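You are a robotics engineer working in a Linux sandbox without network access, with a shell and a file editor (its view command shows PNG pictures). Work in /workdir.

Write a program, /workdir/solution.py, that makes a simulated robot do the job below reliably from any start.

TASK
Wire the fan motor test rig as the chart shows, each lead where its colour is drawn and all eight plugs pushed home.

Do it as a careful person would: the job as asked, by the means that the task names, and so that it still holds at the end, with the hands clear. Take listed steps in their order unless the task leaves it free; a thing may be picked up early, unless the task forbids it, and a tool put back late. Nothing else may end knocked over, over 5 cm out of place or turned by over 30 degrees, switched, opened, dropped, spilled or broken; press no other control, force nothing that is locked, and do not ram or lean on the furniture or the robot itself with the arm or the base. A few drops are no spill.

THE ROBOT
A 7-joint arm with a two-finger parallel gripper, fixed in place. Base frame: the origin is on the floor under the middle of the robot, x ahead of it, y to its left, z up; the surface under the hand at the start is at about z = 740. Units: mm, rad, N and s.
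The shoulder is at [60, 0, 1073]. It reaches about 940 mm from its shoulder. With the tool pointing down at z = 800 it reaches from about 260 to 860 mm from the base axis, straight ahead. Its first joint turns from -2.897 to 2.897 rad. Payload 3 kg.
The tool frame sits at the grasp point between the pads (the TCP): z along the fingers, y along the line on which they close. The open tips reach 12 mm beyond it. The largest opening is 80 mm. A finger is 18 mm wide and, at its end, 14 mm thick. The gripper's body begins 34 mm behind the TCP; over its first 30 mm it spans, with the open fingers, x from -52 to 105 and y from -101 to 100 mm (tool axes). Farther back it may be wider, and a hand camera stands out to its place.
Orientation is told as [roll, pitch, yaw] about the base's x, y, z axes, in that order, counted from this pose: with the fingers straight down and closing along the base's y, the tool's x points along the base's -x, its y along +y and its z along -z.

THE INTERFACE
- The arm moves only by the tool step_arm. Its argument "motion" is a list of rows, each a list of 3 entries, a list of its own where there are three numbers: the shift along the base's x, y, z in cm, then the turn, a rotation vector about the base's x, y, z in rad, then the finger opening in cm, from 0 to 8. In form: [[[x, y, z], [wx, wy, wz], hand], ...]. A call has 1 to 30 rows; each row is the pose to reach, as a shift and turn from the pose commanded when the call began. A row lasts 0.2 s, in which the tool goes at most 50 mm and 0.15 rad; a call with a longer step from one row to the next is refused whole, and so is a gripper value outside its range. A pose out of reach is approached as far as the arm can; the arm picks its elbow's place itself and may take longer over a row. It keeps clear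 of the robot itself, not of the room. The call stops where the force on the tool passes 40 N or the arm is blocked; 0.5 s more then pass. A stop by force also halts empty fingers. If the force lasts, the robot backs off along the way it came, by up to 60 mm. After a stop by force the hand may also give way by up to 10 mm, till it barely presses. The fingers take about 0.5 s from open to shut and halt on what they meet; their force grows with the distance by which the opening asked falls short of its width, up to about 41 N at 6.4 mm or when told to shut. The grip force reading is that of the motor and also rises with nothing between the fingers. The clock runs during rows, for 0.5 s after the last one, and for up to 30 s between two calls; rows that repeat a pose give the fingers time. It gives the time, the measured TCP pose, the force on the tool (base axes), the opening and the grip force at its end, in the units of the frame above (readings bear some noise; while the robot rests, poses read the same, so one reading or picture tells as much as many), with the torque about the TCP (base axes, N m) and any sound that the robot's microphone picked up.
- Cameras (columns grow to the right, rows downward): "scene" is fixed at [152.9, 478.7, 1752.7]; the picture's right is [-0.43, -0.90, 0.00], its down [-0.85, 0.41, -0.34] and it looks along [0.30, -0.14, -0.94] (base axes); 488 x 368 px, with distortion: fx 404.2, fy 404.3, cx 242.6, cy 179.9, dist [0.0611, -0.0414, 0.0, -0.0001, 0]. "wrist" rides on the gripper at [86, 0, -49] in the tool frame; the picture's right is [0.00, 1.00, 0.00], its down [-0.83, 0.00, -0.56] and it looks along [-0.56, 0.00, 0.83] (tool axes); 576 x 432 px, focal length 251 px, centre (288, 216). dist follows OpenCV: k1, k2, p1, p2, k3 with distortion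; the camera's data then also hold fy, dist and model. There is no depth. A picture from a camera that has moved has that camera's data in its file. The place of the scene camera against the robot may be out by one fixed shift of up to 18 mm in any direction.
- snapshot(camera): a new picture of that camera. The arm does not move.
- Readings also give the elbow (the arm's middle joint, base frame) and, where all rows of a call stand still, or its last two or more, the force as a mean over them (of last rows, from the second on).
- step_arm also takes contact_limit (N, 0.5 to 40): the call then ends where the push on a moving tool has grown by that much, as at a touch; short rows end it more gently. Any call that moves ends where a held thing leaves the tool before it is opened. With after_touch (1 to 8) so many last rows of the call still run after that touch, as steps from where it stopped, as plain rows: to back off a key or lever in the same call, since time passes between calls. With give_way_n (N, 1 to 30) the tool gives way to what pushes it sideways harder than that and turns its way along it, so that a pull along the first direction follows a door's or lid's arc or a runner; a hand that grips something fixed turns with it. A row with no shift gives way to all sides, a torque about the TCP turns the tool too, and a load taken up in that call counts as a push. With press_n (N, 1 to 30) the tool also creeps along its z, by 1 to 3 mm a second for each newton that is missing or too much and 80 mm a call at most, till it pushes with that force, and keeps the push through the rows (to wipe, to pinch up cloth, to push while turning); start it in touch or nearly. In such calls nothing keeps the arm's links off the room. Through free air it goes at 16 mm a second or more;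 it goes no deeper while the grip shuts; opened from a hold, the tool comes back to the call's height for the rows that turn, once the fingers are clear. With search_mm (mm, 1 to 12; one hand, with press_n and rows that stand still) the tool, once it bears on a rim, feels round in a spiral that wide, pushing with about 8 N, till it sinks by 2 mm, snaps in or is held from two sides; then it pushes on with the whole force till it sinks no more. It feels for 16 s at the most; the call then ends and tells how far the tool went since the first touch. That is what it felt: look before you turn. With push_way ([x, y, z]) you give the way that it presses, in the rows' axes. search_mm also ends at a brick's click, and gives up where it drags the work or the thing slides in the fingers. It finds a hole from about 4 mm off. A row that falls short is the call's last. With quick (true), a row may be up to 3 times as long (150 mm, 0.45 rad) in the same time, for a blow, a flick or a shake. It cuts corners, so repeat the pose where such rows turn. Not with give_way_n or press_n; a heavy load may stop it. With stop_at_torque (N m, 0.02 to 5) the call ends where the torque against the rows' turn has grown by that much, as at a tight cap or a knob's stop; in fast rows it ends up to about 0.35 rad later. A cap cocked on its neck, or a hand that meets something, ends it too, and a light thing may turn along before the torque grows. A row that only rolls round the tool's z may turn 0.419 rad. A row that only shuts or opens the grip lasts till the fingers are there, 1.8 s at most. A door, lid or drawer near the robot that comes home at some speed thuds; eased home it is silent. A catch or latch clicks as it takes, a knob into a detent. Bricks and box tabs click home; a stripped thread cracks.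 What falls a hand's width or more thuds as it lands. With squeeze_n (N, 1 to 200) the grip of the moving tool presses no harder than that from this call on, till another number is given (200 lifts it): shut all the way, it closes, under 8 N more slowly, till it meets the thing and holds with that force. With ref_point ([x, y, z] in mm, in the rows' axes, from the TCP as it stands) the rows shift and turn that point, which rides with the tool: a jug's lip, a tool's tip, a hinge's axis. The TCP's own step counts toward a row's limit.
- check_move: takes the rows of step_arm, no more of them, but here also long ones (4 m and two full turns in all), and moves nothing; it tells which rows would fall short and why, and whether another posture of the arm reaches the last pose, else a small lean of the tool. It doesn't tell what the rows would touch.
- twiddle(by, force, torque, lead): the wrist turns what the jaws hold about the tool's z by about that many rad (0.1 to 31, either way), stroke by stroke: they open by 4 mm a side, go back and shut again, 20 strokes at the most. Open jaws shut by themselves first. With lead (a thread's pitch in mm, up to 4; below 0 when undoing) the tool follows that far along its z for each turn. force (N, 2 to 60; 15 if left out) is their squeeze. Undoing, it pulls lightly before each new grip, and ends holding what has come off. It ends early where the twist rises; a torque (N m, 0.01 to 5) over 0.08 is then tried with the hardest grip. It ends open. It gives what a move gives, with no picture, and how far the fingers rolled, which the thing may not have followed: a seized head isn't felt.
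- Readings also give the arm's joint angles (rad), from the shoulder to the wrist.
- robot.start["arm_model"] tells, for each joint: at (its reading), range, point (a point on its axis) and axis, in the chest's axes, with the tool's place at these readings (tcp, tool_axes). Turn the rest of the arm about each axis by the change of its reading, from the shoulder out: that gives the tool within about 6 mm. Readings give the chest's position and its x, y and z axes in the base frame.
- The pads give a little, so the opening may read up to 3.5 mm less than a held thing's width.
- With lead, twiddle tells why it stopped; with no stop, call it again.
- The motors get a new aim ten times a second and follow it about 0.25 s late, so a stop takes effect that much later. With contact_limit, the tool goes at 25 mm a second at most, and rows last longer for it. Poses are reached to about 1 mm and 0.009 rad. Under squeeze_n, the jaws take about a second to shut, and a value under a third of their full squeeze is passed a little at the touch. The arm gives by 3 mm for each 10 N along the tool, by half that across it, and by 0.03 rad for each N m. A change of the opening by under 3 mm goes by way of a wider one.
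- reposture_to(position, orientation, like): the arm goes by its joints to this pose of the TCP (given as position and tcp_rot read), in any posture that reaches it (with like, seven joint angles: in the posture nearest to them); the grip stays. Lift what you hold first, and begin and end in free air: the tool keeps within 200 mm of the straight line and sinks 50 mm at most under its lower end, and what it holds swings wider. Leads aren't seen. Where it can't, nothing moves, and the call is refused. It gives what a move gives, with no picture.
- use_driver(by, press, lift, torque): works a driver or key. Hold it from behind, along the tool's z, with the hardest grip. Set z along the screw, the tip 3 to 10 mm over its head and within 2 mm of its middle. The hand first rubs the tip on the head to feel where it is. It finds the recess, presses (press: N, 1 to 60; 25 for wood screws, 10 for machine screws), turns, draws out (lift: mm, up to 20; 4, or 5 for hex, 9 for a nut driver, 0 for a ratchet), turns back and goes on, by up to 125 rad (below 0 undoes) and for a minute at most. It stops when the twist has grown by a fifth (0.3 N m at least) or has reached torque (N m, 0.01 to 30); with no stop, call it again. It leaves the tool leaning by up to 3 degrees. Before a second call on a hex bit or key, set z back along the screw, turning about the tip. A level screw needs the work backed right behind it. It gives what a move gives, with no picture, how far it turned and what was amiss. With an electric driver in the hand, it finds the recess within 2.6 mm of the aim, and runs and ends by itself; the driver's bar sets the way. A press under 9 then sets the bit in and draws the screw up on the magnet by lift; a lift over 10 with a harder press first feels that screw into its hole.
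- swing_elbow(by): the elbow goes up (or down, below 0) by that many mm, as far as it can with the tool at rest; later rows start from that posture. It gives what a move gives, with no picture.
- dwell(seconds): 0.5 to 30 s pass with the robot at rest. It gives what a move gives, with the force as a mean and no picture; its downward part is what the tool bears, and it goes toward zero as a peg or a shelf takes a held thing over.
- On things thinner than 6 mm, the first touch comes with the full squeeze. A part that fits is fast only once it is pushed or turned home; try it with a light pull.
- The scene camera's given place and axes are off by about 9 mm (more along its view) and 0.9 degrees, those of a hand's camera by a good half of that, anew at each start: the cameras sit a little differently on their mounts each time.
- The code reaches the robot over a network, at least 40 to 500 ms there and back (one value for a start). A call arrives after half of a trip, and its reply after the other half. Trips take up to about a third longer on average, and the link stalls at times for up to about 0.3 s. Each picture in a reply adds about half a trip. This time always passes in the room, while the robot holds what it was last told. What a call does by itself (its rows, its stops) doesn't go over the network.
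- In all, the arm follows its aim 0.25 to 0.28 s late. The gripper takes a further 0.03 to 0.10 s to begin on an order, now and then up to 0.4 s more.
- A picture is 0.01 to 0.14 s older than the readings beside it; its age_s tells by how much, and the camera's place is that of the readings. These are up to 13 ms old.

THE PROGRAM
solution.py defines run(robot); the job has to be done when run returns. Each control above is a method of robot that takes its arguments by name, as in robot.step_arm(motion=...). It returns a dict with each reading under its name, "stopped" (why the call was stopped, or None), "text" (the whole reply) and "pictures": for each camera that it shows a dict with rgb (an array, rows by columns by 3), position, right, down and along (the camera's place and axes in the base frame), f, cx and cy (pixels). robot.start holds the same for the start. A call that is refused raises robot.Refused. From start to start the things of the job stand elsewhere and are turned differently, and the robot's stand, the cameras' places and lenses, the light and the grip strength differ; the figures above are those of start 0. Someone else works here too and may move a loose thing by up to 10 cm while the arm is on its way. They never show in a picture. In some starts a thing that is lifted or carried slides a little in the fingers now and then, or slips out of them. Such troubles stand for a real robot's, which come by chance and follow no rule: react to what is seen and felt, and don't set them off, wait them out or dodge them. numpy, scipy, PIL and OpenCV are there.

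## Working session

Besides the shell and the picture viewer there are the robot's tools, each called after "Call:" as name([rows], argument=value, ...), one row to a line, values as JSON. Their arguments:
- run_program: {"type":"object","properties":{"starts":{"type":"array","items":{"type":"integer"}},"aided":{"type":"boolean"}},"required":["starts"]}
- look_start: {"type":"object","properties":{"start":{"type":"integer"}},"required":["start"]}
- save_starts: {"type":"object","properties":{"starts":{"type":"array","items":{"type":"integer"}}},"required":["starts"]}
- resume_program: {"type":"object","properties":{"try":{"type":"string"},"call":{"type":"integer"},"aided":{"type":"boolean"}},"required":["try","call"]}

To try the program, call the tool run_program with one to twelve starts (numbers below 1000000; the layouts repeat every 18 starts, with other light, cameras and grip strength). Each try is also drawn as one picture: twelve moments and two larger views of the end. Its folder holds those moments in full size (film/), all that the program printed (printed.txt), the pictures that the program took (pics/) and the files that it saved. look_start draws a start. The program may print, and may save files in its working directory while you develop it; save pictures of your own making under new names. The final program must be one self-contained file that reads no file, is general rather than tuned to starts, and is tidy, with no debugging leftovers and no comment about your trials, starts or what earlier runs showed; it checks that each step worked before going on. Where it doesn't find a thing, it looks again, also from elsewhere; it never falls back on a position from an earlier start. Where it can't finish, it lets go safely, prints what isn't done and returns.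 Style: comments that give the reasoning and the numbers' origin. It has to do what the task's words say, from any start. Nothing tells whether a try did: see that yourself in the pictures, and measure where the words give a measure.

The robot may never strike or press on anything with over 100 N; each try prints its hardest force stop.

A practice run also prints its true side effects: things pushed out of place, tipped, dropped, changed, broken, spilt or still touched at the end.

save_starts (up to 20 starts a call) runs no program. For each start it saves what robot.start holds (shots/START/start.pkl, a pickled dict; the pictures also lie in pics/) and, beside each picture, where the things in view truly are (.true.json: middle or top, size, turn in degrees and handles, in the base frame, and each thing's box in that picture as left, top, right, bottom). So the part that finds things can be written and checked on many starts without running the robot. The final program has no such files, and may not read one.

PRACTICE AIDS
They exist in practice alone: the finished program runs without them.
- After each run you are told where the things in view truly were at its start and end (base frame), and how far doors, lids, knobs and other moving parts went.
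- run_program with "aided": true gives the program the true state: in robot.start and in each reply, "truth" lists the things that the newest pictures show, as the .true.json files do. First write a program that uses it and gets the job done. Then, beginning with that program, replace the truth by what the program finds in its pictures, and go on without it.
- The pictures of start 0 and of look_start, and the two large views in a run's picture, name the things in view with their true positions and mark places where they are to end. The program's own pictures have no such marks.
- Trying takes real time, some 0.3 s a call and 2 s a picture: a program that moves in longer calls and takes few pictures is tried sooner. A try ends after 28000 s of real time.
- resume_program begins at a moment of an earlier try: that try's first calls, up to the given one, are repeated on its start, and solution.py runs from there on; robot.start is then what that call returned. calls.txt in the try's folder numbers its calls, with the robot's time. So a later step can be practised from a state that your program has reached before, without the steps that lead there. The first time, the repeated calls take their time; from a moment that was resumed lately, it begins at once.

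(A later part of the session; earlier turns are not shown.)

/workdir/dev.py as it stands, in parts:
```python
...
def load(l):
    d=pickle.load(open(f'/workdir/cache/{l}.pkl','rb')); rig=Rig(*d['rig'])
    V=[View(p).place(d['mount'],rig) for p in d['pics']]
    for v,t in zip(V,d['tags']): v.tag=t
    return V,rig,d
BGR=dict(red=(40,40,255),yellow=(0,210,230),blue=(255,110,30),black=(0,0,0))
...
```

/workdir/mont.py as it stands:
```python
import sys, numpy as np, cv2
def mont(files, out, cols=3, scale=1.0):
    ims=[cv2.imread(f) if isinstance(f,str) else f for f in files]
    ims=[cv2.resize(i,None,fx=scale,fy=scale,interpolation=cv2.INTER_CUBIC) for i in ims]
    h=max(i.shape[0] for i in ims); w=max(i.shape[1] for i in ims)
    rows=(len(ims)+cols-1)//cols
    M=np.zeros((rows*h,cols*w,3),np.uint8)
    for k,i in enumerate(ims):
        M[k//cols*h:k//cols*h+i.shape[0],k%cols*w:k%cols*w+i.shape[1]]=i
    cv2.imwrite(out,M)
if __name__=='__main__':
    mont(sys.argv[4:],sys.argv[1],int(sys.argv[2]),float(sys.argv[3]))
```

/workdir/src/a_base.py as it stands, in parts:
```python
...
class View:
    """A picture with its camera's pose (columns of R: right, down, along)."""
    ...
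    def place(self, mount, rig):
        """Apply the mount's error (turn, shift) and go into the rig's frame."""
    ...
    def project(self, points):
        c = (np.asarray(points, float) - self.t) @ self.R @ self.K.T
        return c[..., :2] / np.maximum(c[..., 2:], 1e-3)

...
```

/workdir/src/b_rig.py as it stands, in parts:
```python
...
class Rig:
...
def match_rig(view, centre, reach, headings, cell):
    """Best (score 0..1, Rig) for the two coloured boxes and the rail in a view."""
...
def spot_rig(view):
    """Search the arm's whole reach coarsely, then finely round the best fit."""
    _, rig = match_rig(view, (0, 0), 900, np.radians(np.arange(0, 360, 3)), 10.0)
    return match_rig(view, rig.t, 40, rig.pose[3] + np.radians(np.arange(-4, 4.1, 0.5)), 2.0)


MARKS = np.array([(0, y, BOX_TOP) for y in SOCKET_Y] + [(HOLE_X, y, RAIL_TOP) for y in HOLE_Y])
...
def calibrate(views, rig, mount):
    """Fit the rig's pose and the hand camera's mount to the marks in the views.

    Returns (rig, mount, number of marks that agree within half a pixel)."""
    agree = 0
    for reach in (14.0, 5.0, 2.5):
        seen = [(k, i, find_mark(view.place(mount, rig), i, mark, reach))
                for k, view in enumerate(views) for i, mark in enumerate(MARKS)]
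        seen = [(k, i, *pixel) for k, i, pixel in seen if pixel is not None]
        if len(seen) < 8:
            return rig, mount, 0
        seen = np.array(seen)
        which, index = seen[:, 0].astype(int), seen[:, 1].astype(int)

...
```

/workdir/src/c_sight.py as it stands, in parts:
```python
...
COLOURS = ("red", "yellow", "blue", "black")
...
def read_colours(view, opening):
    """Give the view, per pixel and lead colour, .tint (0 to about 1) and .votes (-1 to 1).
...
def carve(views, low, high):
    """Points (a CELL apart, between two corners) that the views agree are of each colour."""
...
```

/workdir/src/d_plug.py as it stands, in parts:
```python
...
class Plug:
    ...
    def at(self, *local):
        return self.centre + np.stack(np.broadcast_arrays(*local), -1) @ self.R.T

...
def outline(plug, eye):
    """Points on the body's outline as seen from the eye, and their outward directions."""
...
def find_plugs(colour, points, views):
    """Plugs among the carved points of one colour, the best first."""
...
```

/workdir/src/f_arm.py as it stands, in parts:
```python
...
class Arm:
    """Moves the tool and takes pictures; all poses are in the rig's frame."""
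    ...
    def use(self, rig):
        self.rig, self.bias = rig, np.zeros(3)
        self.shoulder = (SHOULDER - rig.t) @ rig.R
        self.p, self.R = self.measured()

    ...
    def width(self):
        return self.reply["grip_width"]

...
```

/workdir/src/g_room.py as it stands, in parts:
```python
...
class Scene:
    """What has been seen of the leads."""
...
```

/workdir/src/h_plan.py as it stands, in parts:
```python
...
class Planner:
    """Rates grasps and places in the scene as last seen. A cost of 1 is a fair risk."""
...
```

```bash
cd /workdir; for s in 0 15 6; do cut -c1-220 runs/012_start$s/log.txt; echo; done
```

```text
[27 34s] rough fetch yellow c1.6 at[-88 311  30] h33 t0 hang44(hid0) end[-70 335   7] pz34.9 spot[-205.  160.]
[35 62s] STEP fetch yellow c2.2 at[-88 311  29] h34 t0 hang44(hid0) end[-70 336   7] pz34.9 spot[-205.  160.] 
[42 74s]   take True w 2.2 off [0.3 1.4 0.3]
[45 93s]   set_down [-205.   124.6   30. ] w 2.2
[48 98s]   -> True q [ 1.   0.1 -0.   2.4  0.   0.6 -0.4]
[71 126s] rough move red c1.3 at[-42 368   7] h-61 t0 a90 q0.79 s1.9 to[-216.  240.   15.]
[79 147s] STEP move red c1.5 at[-42 368   7] h-61 t0 a90 q0.78 s1.9 to[-215.  240.   15.] err[-1.7  0.3 -0. ] dt0
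[86 157s]   take True w 12.9 off [ 0.  -0.8  0. ]
[92 181s]   -> True q [ 1.3  0.2 -0.1  2.3  0.1  0.6  0.4]
[107 201s] rough fetch blue c1.9 at[ -41 -274   66] h-83 t0 hang94(hid0) end[ -41 -247    7] pz69.7 spot[-185. -140.]
[113 216s] STEP fetch blue c2.6 at[ -41 -267   87] h59 t0 hang116(hid0) end[ -41 -247   10] pz90.8 spot[-185. -140.] 
[117 222s]   not seen
[117 222s]   take False w 15.3 off [-0.7  0.5 44.9]
[117 222s]   -> False q [ 0.4  0.7 -0.1  1.5  0.1  0.9 -1.5]
[140 251s] rough fetch black c1.8 at[-76 -64  43] h155 t0 hang83(hid80) end[-72 -64  45] pz47.0 spot[-205.  -60.]
[148 271s] STEP fetch black c2.7 at[-63 -64  46] h6 t0 hang189(hid103) end[ -43 -116   23] pz50.0 spot[-205. -220.] 
[152 276s]   not seen
[152 276s]   take False w 15.0 off [-0.3  0.4 44.6]
[152 276s]   -> False q [ 0.7  0.6 -0.1  1.9  0.1  0.7 -0.3]
[178 307s] rough move yellow c1.8 at[-137   56    9] h13 t20 a70 q0.61 s1.6 to[-216.  -24.   16.]
[186 326s] STEP move yellow c1.9 at[-137   56    7] h11 t19 a70 q0.75 s1.2 to[-212.  -26.   17.] err[-1.4 -0.9 -1.5] dt0
[192 335s]    stop: stopped in row 5: the force on the tool changed by as much as was aske | None F [0.2, -0.2, 1.5] w 25.6 went None
[193 338s]   take True w 13.1 off [ 1.  -0.   1.7]
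[198 352s]    stop: stopped in row 4: the force on the tool changed by as much as was aske | None F [0.3, -0.2, 0.5] w 13.1 went None
[200 358s]   -> True q [-0.1  0.4  0.8  2.2 -0.2  1.  -2.7]
[223 386s] {'step_arm': [129, 212.67462587356567], 'snapshot': [89, 78.94704985618591], 'check_move': [5, 2.098053455352783]} 54.591701571

[27 35s] rough insert yellow c1.3 at[-57  52  37] h2 t39 a55 q0.75 s2.3 sock0 h-49
[35 63s] STEP insert yellow c1.4 at[-57  52  38] h17 t6 a15 q0.71 s2.4 sock0 h-49 err[-1.7 -0.1  1.5] dt2
[42 75s]   take True w 13.2 off [-0.5  0.4  0.5]
[47 94s]   held q0.85 shift[-1.4  0.2  2.4] turn[ 0.7 -2.5 -0.1] err[-0.6 -1.8 -1. ] dt-2
[49 96s]   held q0.86 shift[-0.2 -0.   0.1] turn[ 0.3  0.3 -0. ] err[-0.2 -1.7 -1.4] dt-2
[52 99s]    stop: stopped in row 10: it sank and bears again, or is held from two sides; | snap F [-0.1, -0.3, 0.3] w 13.2 went [1.4, 0.1, -6.8]
[52 109s]   pressed [ -2.6 257.3  82.2] [-0.87, 0.01, 7.08]
[54 112s]   plug_in True
[54 112s]   -> True q [ 1.2  0.8  0.   1.4 -0.3  0.9  1.5]
[78 143s] rough move black c0.6 at[-142  -14    7] h153 t0 a90 q0.50 s1.4 to[-196.   36.   15.]
[86 163s] STEP move black c1.7 at[-142  -14    7] h152 t0 a90 q0.49 s1.6 to[-192.   34.   15.] err[-1.  -1.5 -0. ] dt0
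[91 173s]   not seen
[91 173s]   take False w 26.2 off [ 0.1 -0.4 45. ]
[91 173s]   -> False q [ 0.1  0.6  0.6  2.1 -0.7  0.6 -2.2]
[117 205s] rough move blue c0.7 at[-130 -368    7] h-98 t0 a90 q0.70 s2.1 to[-193. -200.   15.]
[123 223s] STEP move blue c1.9 at[-130 -368    7] h-94 t0 a90 q0.74 s1.9 to[-191. -200.   15.] err[-1.5 -0.8 -0. ] dt0
[131 239s]   take True w 13.5 off [-0.  -0.6  0.2]
[137 262s]   -> True q [ 0.2  0.2  0.2  2.3 -0.1  0.6 -0.3]
[160 290s] rough move blue c0.6 at[-206 -200    7] h-25 t0 a90 q0.68 s1.7 to[-195. -180.   15.]
[166 306s] STEP move blue c1.8 at[-205 -200    8] h-20 t0 a110 q0.69 s1.8 to[-193. -180.   19.] err[-0.8 -1.7  3.7] dt20
[173 317s]   take True w 13.0 off [ 0.6 -0.9  1.4]
[177 328s]    stop: stopped in row 3: the force on the tool changed by as much as was aske | None F [0.5, -0.1, -0.3] w 13.0 went None
[179 333s]   -> True q [-0.2  0.2  0.6  2.5 -0.1  0.1 -0.3]
[192 350s] rough move black c0.9 at[-142  -14    7] h-27 t0 a90 q0.51 s1.4 to[-195.   40.   15.]
[200 367s] STEP move black c2.4 at[-142  -14    7] h-27 t0 a90 q0.51 s1.6 to[-213.   40.   15.] err[-1.  -1.5  0. ] dt0
[207 378s]   take True w 13.3 off [-1.1 -0.2 -0.4]
[213 397s]   -> True q [ 0.3  0.1  0.6  2.5 -0.2  0.6  0.2]
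[238 428s] {'step_arm': [143, 228.37121391296387], 'snapshot': [90, 82.04542064666748], 'check_move': [5, 1.4019291400909424]} 58.891438401

[27 34s] rough fetch yellow c1.7 at[-44 168  35] h176 t0 hang73(hid0) end[ -9 179  21] pz38.8 spot[-185.   40.]
[35 60s] fine  -
[35 60s] rough fetch blue c2.7 at[ -64 -252   35] h-1 t0 hang195(hid168) end[ -50 -253   18] pz39.0 spot[-205. -140.]
[41 72s] STEP fetch blue c2.6 at[-100 -254   36] h-27 t0 hang43(hid0) end[ -68 -242   25] pz40.1 spot[-205. -140.] 
[45 78s]   not seen
[45 78s]   take False w 15.3 off [-2.   2.3 45.9]
[45 78s]   -> False q [ 0.6  0.5 -0.4  2.2  0.3  0.5 -0.3]
[57 93s] rough fetch black c2.9 at[-106  -44   34] h0 t0 hang207(hid170) end[-71 -48  45] pz37.5 spot[-185. -220.]
[65 108s] fine  -
[65 108s] rough fetch black c3.0 at[ -44 -181   61] h-85 t0 hang170(hid170) end[ -44 -181   61] pz64.9 spot[-185. -240.]
[71 119s] fine  -
[71 119s] rough fetch blue c2.9 at[ -88 -239   84] h56 t0 hang111(hid111) end[ -88 -239   84] pz88.1 spot[-205. -140.]
[77 128s] fine  -
[77 128s] rough fetch blue c3.5 at[ -72 -333   29] h99 t0 hang235(hid169) end[ -32 -362    3] pz32.6 spot[-205. -140.]
[83 138s] fine  -
[83 138s] rough fetch black c3.6 at[-83 -42  40] h151 t0 hang173(hid170) end[-84 -42  44] pz44.3 spot[-185.   40.]
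[91 153s] STEP fetch black c3.3 at[-83 -42  40] h158 t0 hang170(hid170) end[-83 -42  40] pz44.4 spot[-185. -220.] 
[96 162s]   not seen
[96 162s]   take False w 14.7 off [ 1.5 -0.7 45.4]
[96 162s]   -> False q [ 0.2  0.4  0.4  2.4 -0.3  0.5 -2.7]
[122 193s] rough fetch yellow c1.9 at[-46 168  35] h-8 t0 hang65(hid0) end[-11 178  25] pz38.9 spot[-185.   40.]
[130 212s] fine  -
[130 212s] rough fetch blue c2.7 at[ -68 -252   35] h-7 t0 hang172(hid170) end[ -70 -252   35] pz38.9 spot[-205. -140.]
[136 224s] STEP fetch blue c4.9 at[-101 -254   36] h128 t0 hang254(hid170) end[ -54 -246   41] pz40.1 spot[-205. -120.] 
[144 238s]   take True w 0.0 off [-0.3 -0.6  2. ]
[147 276s]   set_down [-205.  -323.6   30. ] w 0.0
[150 280s]   -> True q [-0.1  0.2  0.2  2.3 -0.1  0.6 -3. ]
[161 295s] rough fetch blue c2.8 at[-105 -266   95] h19 t0 hang143(hid143) end[-105 -266   95] pz99.4 spot[-205. -140.]
[167 306s] STEP fetch blue c3.6 at[-106 -261   60] h-89 t0 hang170(hid170) end[-106 -261   60] pz64.1 spot[-185. -180.] 
[172 314s]   not seen
[172 314s]   take False w 14.5 off [ 0.7  2.  45.2]
[172 314s]   -> False q [ 0.4  0.4 -0.2  2.2  0.1  0.6  0.9]
[184 331s] rough fetch blue c3.0 at[ -72 -256   32] h0 t0 hang199(hid165) end[ -47 -255   22] pz35.9 spot[-205. -140.]
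[190 342s] STEP fetch blue c4.3 at[ -60 -254   48] h23 t0 hang213(hid170) end[ -51 -252    7] pz51.9 spot[-205. -140.] 
[195 348s]    stop: stopped in row 1: the force on the tool changed by as much as was aske | None F [1.0, 1.1, 0.6] w 14.9 went None
[195 350s]   take False w 14.9 off [ 1.1 -0.5 20.9]
[195 350s]   -> False q [ 0.4  0.6 -0.1  2.   0.1  0.6 -1. ]
[207 366s] {'step_arm': [115, 143.50073146820068], 'snapshot': [87, 78.55228090286255], 'check_move': [5, 1.3267359733581543]} 40.502019337
```

```bash
cd /workdir && ls runs/012_start6 | head -30; ls runs/012_start6/pics | head -20 | tr '\n' ' '; sed -n 36,48p runs/012_start6/calls.txt; cat runs/012_start6/pics/002_wrist.json; python - <<'E'
import pickle,numpy as np
np.set_printoptions(precision=3,suppress=True,linewidth=200)
for s in (0,15,6):
    L=pickle.load(open(f'runs/012_start{s}/log.pkl','rb'))
    print([x[1] for x in L if x[0]=='pic'][:24]); st=[x for x in L if x[0]=='state'][0][2]; print(st['rig'],st['mount'])
    print(pickle.load(open(f'cache/{s}.pkl','rb'))['rig'])
E
```

```text
calls.txt
film
film.png
log.pkl
log.txt
pics
plan0041.png
plan0091.png
plan0136.png
plan0167.png
plan0190.png
plan0207.png
printed.txt
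solution.py
000_scene.json 000_scene.png 000_wrist.json 000_wrist.png 002_wrist.json 002_wrist.png 005_wrist.json 005_wrist.png 007_wrist.json 007_wrist.png 009_wrist.json 009_wrist.png 012_wrist.json 012_wrist.png 014_wrist.json 014_wrist.png 016_wrist.json 016_wrist.png 020_wrist.json 020_wrist.png 36 64.7 s step_arm
37 64.8 s snapshot
38 68.2 s step_arm
39 68.2 s snapshot
40 71.6 s step_arm
41 71.7 s snapshot
42 76.6 s step_arm
43 76.7 s check_move
44 78.4 s step_arm
45 78.5 s snapshot
46 79.6 s step_arm
47 81.4 s step_arm
48 81.4 s snapshot
{"position": [309.1, 226.5, 1121.3], "right": [-0.7022, 0.712, 0.0027], "down": [0.6505, 0.6399, 0.4091], "along": [0.2896, 0.2891, -0.9125], "f": 250.7, "cx": 288.0, "cy": 216.0, "age_s": 0.019}[2, 4, 6, 8, 10, 12, 14, 17, 19, 21, 23, 25, 27, 29, 31, 33, 35, 39, 50, 52, 54, 56, 58, 60]
[572.513 467.368 742.545   0.785] [ 0.001  0.002  0.005  0.757  0.368 -1.824]
[574.019 466.718 741.205   0.786]
[2, 4, 6, 8, 10, 12, 14, 17, 19, 21, 23, 25, 27, 29, 31, 33, 35, 39, 47, 49, 57, 59, 61, 63]
[538.464 502.35  742.167   0.785] [-0.002 -0.004  0.005 -3.34   3.025 -4.377]
[540.055 502.666 742.032   0.785]
[2, 4, 6, 8, 10, 12, 14, 17, 19, 21, 23, 25, 27, 29, 31, 33, 35, 37, 39, 41, 45, 48, 50, 53]
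[496.774 390.276 737.104   0.785] [ 0.008 -0.004  0.007  1.834 -2.949  1.034]
[502.966 398.903 741.043   0.785]
```

```bash
cd /workdir && ls runs/012_start6/pics | grep png | tr '\n' ' '; grep -c snapshot runs/012_start6/calls.txt; head -22 runs/012_start6/calls.txt | tr '\n' ';'; cat mkcache.py
```

```text
000_scene.png 000_wrist.png 002_wrist.png 005_wrist.png 007_wrist.png 009_wrist.png 012_wrist.png 014_wrist.png 016_wrist.png 020_wrist.png 022_wrist.png 025_wrist.png 027_wrist.png 029_wrist.png 032_wrist.png 035_wrist.png 037_wrist.png 040_wrist.png 042_wrist.png 045_wrist.png 047_wrist.png 050_wrist.png 055_wrist.png 058_wrist.png 061_wrist.png 065_wrist.png 067_wrist.png 069_wrist.png 072_wrist.png 074_wrist.png 077_wrist.png 079_wrist.png 082_wrist.png 084_wrist.png 087_wrist.png 089_wrist.png 091_wrist.png 094_wrist.png 096_wrist.png 098_wrist.png 101_wrist.png 103_wrist.png 106_wrist.png 108_wrist.png 110_wrist.png 116_wrist.png 119_wrist.png 122_wrist.png 124_wrist.png 126_wrist.png 128_wrist.png 130_wrist.png 134_wrist.png 136_wrist.png 138_wrist.png 140_wrist.png 143_wrist.png 145_wrist.png 148_wrist.png 150_wrist.png 152_wrist.png 154_wrist.png 157_wrist.png 159_wrist.png 161_wrist.png 167_wrist.png 180_wrist.png 182_wrist.png 184_wrist.png 188_wrist.png 190_wrist.png 192_wrist.png 194_wrist.png 196_wrist.png 202_wrist.png 205_wrist.png 207_wrist.png 211_wrist.png 213_wrist.png 215_wrist.png 217_wrist.png 219_wrist.png 221_wrist.png 226_wrist.png 230_wrist.png 232_wrist.png 235_wrist.png 237_wrist.png 240_wrist.png 87
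1 3.8 s step_arm;2 3.9 s snapshot;3 7.2 s step_arm;4 7.2 s snapshot;5 9.2 s step_arm;6 9.3 s snapshot;7 11.3 s step_arm;8 11.3 s snapshot;9 13.3 s step_arm;10 13.4 s snapshot;11 15.4 s step_arm;12 15.4 s snapshot;13 17.2 s step_arm;14 17.3 s snapshot;15 21.9 s step_arm;16 24.2 s step_arm;17 24.3 s snapshot;18 26.3 s step_arm;19 26.4 s snapshot;20 28.1 s step_arm;21 28.2 s snapshot;22 30.0 s step_arm;from dev import *
os.makedirs('cache',exist_ok=True)
for s in (54,55,56,57,58,59,24,61,62,63,64,65,66,67,32,69,70,71):
    L=pickle.load(open(glob.glob(f'runs/*_start{s}/log.pkl')[-1],'rb'))
    V=[View(l['pic']) for l in L]
    t=time.time()
    rig,mount,n=calibrate(V,Rig(*L[0]['rig']),np.zeros(6))
    T={}
    for c in('scene','wrist'):
        j=json.load(open(f'shots/{s%18}/pics/000_{c}.true.json'))
        for o in (j if isinstance(j,list) else j.get('things',j)):
            T[o['name']]=o
    print(s%18,s,n,mount[:3]*1000,mount[3:],rig.pose,round(time.time()-t,1))
    pickle.dump(dict(pics=[l['pic'] for l in L],tags=[l['tag'] for l in L],rig=rig.pose,mount=mount,T=T,s=s),open(f'cache/{s%18}.pkl','wb'))
print(T)
```

```bash
cd /workdir && cat >> dev.py <<'E'
class Replay:
    def __init__(s,d):
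        s.d=d if '/' in d else glob.glob(f'/workdir/runs/{d.split("_")[0]}_start{d.split("_")[1]}')[0]
        s.L=pickle.load(open(s.d+'/log.pkl','rb'))
        F=sorted((f for f in glob.glob(s.d+'/pics/*_wrist.png') if '/000_' not in f),key=lambda f:int(os.path.basename(f).split('_')[0]))
        P=[x for x in s.L if x[0]=='pic']; s.files={x[1]:f for x,f in zip(P,F)}; s.width={x[1]:x[2] for x in P}
        s.states={x[1]:x[2] for x in s.L if x[0]=='state'}; st=s.states[max(s.states)]
        s.rig,s.mount=Rig(*st['rig']),st['mount']; s.updates={x[1]:x[2:] for x in s.L if x[0]=='update'}
    def raw(s,n):
        j=json.load(open(s.files[n][:-3]+'json')); j['rgb']=cv2.imread(s.files[n])[...,::-1]; return View(j)
    def view(s,n): return read_colours(s.raw(n).place(s.mount,s.rig),s.width[n])
    def last(s,n,k): return [m for m in s.files if m<=n][-k:]
    def group(s,n):
        n=max(m for m in s.updates if m<=n); k,low,high,T=s.updates[n]; return [s.view(m) for m in s.last(n,k)],low,high
    def scene(s,n):
        st=s.states[max(m for m in s.states if m<=n)]; sc=Scene(); sc.clouds={c:P.astype(float) for c,P in st['clouds'].items()}
        def mk(p): q=Plug(*p[:4]); q.sure=p[4]; return q
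        sc.loose=[mk(p) for p in st['loose']]; sc.seated={k:mk(p) for k,p in st['seated'].items()}
        class F: start=dict(tcp_rot=[0,0,0],position=[200,400,1000])
        arm=Arm(F); arm.use(s.rig)
        return Planner(arm,sc,st['wiring'],st['failures'])
    def bgr(s,n): return cv2.imread(s.files[n])
def draw_plug(im,v,p,col=(0,255,0),k=1):
    for q in v.project(outline(p,v.t)[0]): cv2.circle(im,tuple(((q+.5)*k).astype(int)),1,col,-1)
    for a,b in ((p.at(17,0,0),p.tip),(p.at(6,7,0),p.sleeve)): cv2.line(im,*[tuple(((v.project(x)+.5)*k).astype(int)) for x in (a,b)],col,1)
E
cat > t15.py <<'E'
from dev import *
for d in ('012_0','012_15','012_6'):
    R=Replay(d); N=list(R.files)[:13]; V=[R.raw(n) for n in N]
    ref=pickle.load(open(f'cache/{d.split("_")[1]}.pkl','rb'))['rig']
    start=[View({**json.load(open(f'{R.d}/pics/000_{c}.json')),'rgb':cv2.imread(f'{R.d}/pics/000_{c}.png')[...,::-1]}) for c in ('scene','wrist')]
    sc,rig=max((spot_rig(v) for v in start),key=lambda x:x[0]); print('spot',sc,rig.pose-ref)
    sc,rig=match_rig(V[0], rig.t, 60, rig.pose[3] + np.radians(np.arange(-6, 6.1, 0.5)), 2.0); print('over',sc,rig.pose-ref)
    for vs in (V[1:],V):
        r,m,n=calibrate(vs,rig,np.zeros(6)); print(n,r.pose-ref,m[:3]*1000,m[3:])
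E
python t15.py
```

```text
spot 0.6696570502991036 [ 0.11  2.79 -1.21 -0.01]
over 0.6219754161558175 [-4.13 -1.45 -1.21 -0.  ]
96 [-1.51  0.65  1.34 -0.  ] [1.21 2.19 4.9 ] [ 0.76  0.37 -1.82]
111 [-1.49  0.64  1.35 -0.  ] [1.18 2.41 4.94] [ 0.71  0.36 -1.86]
spot 0.43904093840190594 [28.63 -2.7  -2.03  0.02]
over 0.5384558997246556 [-10.97  -3.05  -2.03   0.01]
94 [-1.59 -0.32  0.13  0.  ] [-1.63 -3.9   4.8 ] [-3.34  3.02 -4.38]
107 [-1.6  -0.33  0.19  0.  ] [-1.55 -3.95  4.8 ] [-3.32  3.06 -4.42]
spot 0.5116766207280531 [-14.69   3.18  -1.04  -0.01]
over 0.5562591708189015 [-6.2  -8.13 -1.04 -0.  ]
40 [-6.19 -8.63 -3.94 -0.  ] [ 7.99 -3.82  7.14] [ 1.83 -2.95  1.03]
53 [-6.17 -8.71 -3.68 -0.  ] [ 6.16 -4.08  7.11] [ 1.83 -3.36  1.  ]
```

```bash
cd /workdir && cat > t16.py <<'E'
from dev import *
R=Replay(sys.argv[1]); ims=[]
for n in map(int,sys.argv[2].split(',')):
    v=R.view(n); im=R.bgr(n)
    for q in v.project(MARKS): cv2.circle(im,tuple(np.round(q).astype(int)),1,(0,255,0),-1)
    cv2.putText(im,str(n),(5,20),0,.7,(255,0,255),2); ims.append(im)
    if len(sys.argv)>3:
        vo=np.full(im.shape,128,'u1')
        for k,c in enumerate(COLOURS): a=np.clip(v.votes[...,k:k+1],0,1); vo=(vo*(1-a)+a*np.array(BGR[c])).astype('u1')
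        vo[v.hand]=(200,150,200); ims.append(vo)
mont(ims,'v/a.png',2 if len(ims)<=4 else 3 if len(sys.argv)==3 else 4,1 if len(ims)<=6 else .8)
E
python t16.py 012_6 6,19,33,45 v
```

```text
(no output)
```

View /workdir/v/a.png

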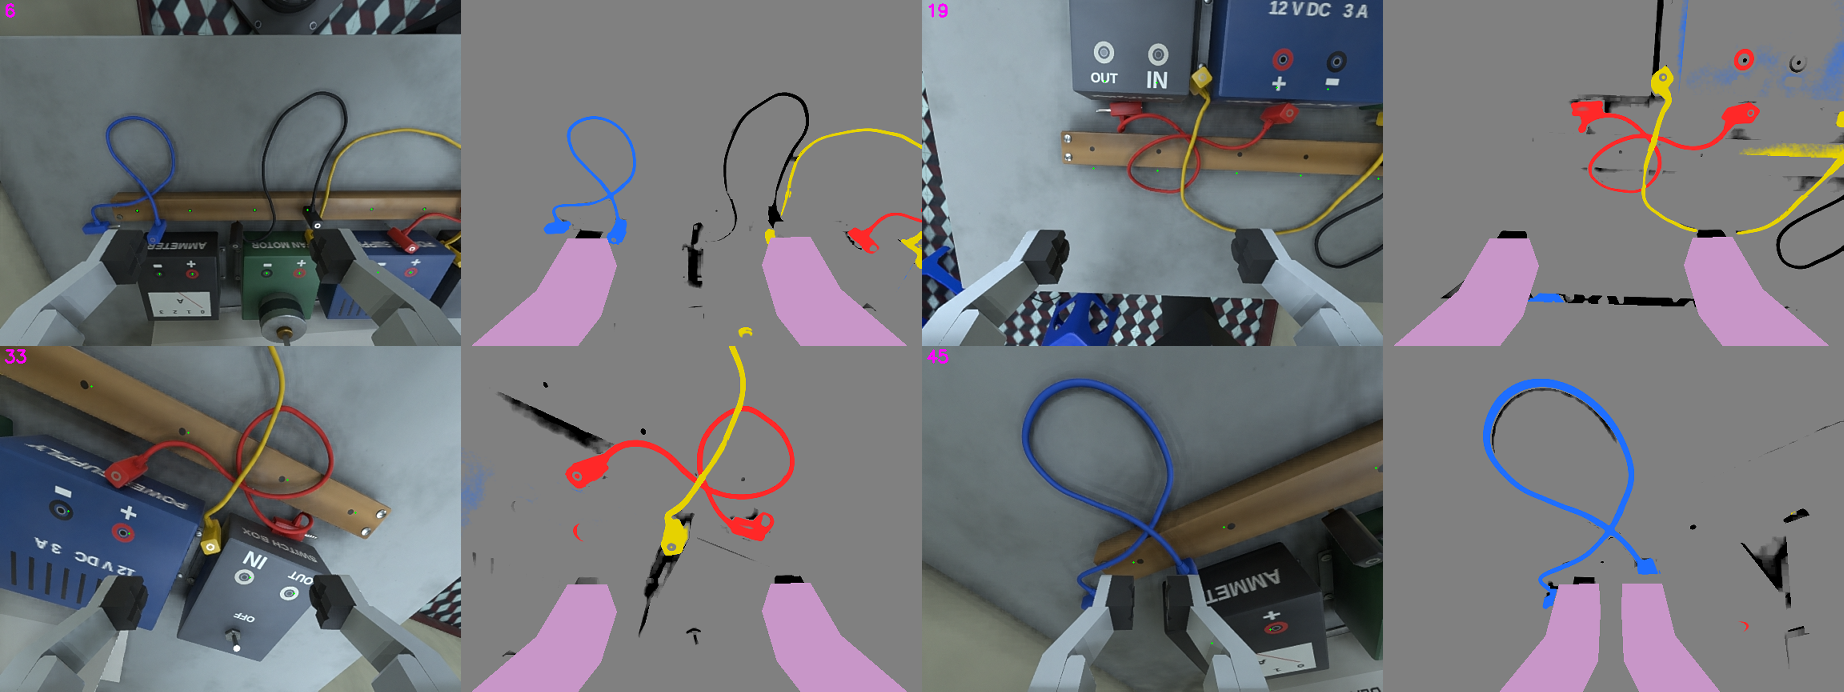

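```bash
cd /workdir && python - <<'E'
s=open('src/b_rig.py').read()
s=s.replace("for reach in (14.0, 5.0, 2.5):","for reach in (21.0, 12.0, 3.0):")
open('src/b_rig.py','w').write(s)
E
python t15.py | tail -4; python t16.py 012_0 117,152 v; cp v/a.png v/b.png;  python t16.py 012_15 91,166 v; python mont.py v/a.png 2 0.8 v/b.png v/a.png; python mont.py v/b.png 2 0.9 runs/012_start0/plan0113.png runs/012_start0/plan0148.png runs/012_start15/plan0086.png runs/012_start15/plan0166.png
```

```text
spot 0.5116766207280531 [-14.69   3.18  -1.04  -0.01]
over 0.5562591708189015 [-6.2  -8.13 -1.04 -0.  ]
90 [ 1.49 -1.27  0.25 -0.  ] [ 3.59 -3.66  7.02] [1.54 7.21 2.07]
104 [ 1.5  -1.27  0.16 -0.  ] [ 3.93 -3.7   7.05] [1.55 7.27 2.14]
```

View /workdir/v/a.png

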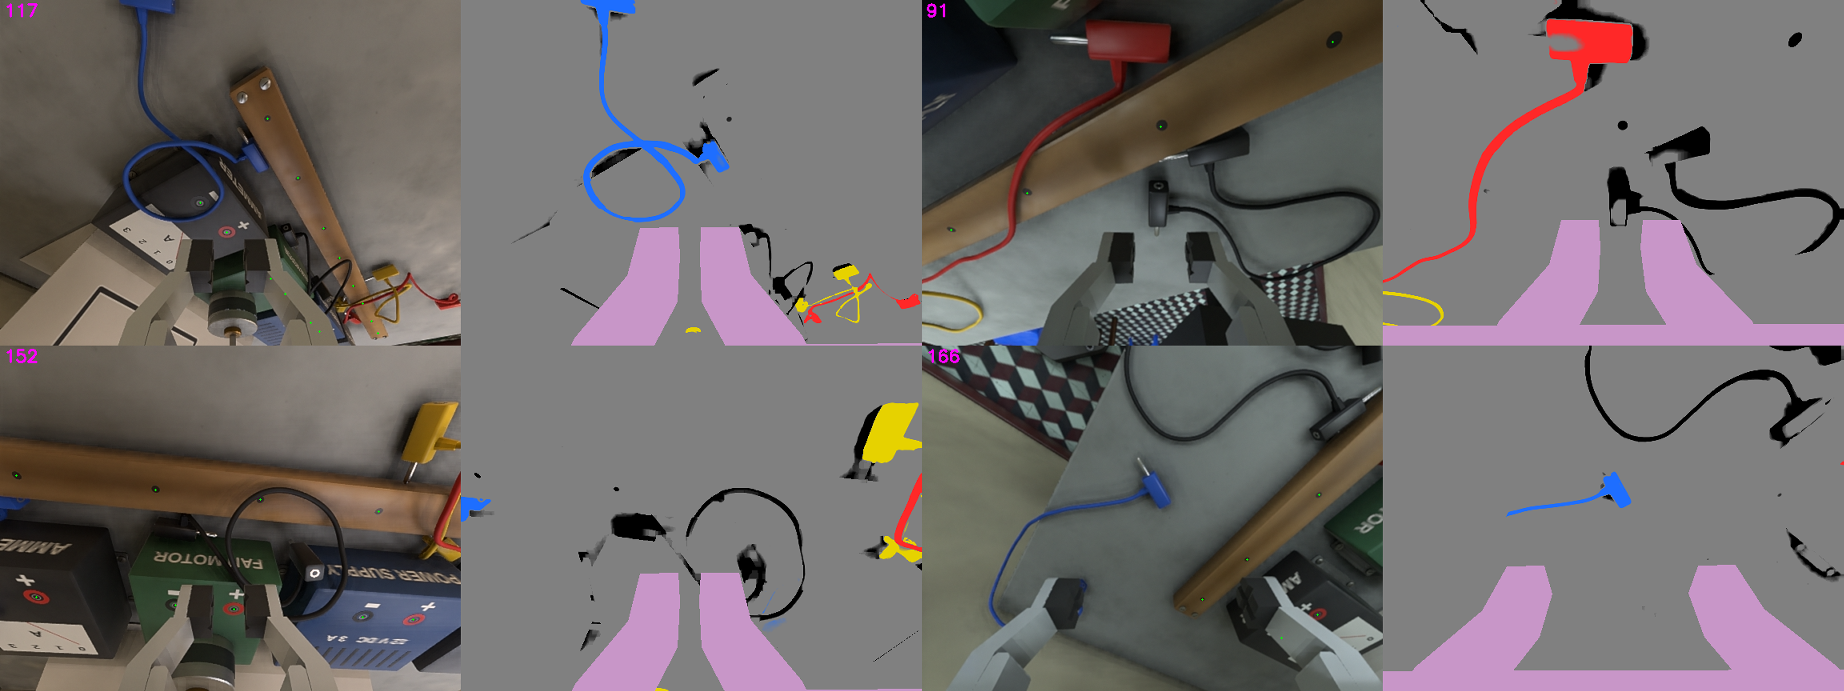

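View /workdir/v/b.png

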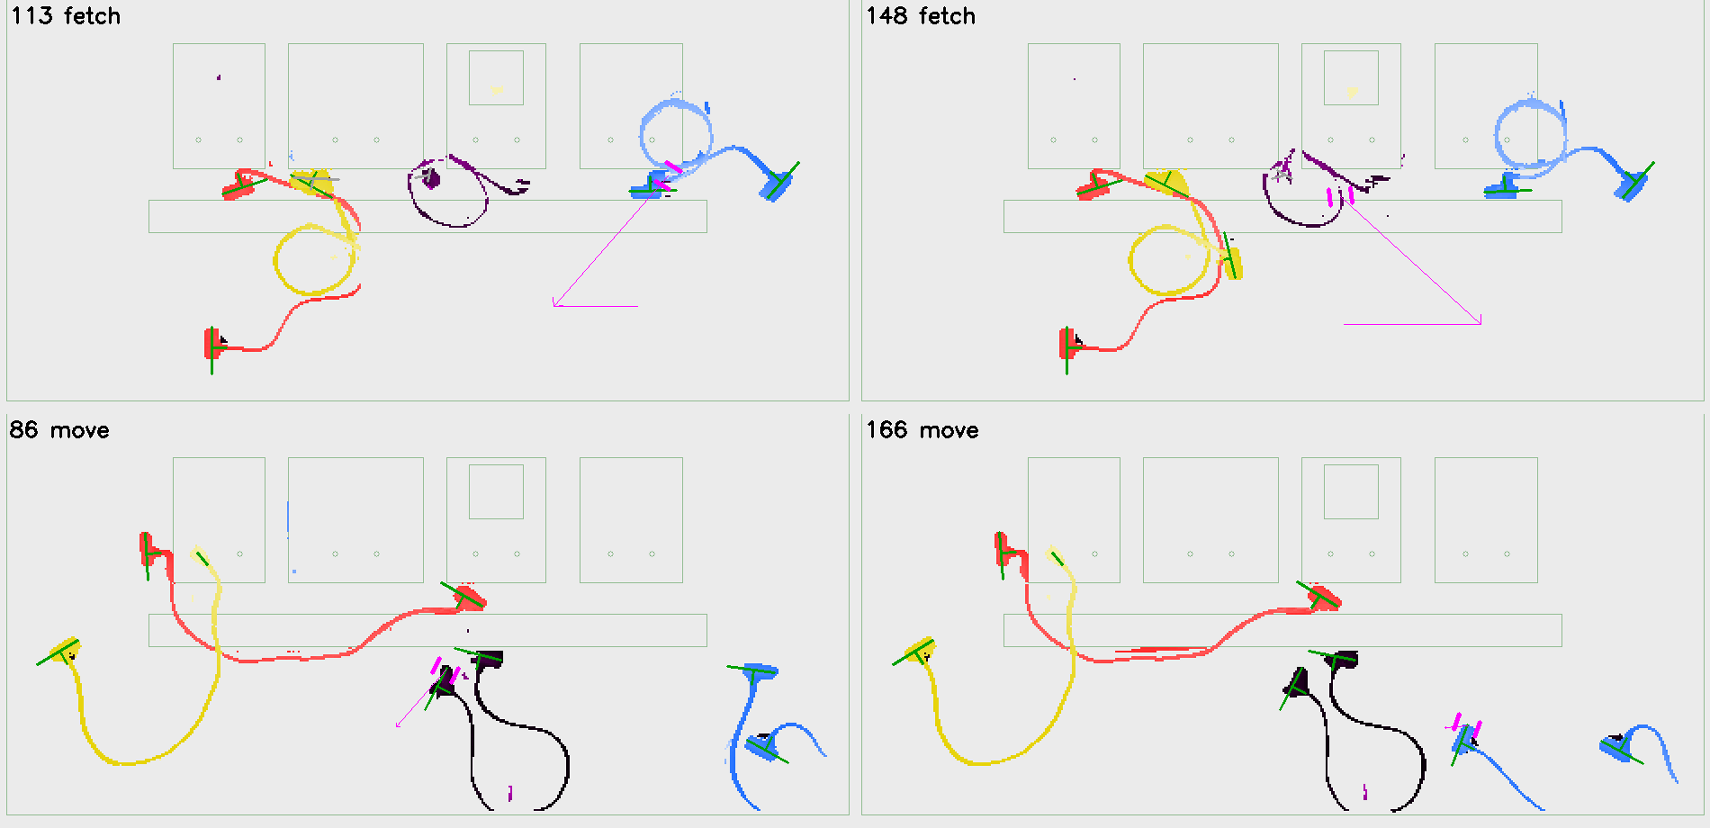

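```bash
cd /workdir && cat > t17.py <<'E'
from dev import *
R=Replay(sys.argv[1]); n=int(sys.argv[2]); c=sys.argv[3]
V,low,high=R.group(n); C=carve(V,low,high); P=find_plugs(c,C[c],V)
for p in P: print(p.centre,p.axis,p.R[:,1],p.quality,p.sure)
ims=[]
for p in P:
  for v in sorted(V,key=lambda v:np.linalg.norm(v.t-p.centre))[:5]:
    im=cv2.resize(v.rgb[...,::-1],None,fx=4,fy=4,interpolation=cv2.INTER_CUBIC); draw_plug(im,v,p,k=4)
    q=np.clip((v.project(p.centre)*4).astype(int),170,np.array(v.size)*4-170); ims.append(im[q[1]-170:q[1]+170,q[0]-170:q[0]+170])
mont(ims,'v/a.png',5 if len(V)>4 else 4,1)
E
python t17.py 012_15 166 blue
```

```text
[-205.19 -199.97    8.48] [-0.88  0.33  0.35] [-0.41 -0.89 -0.2 ] 0.6873176352388445 1.819521978607884
```

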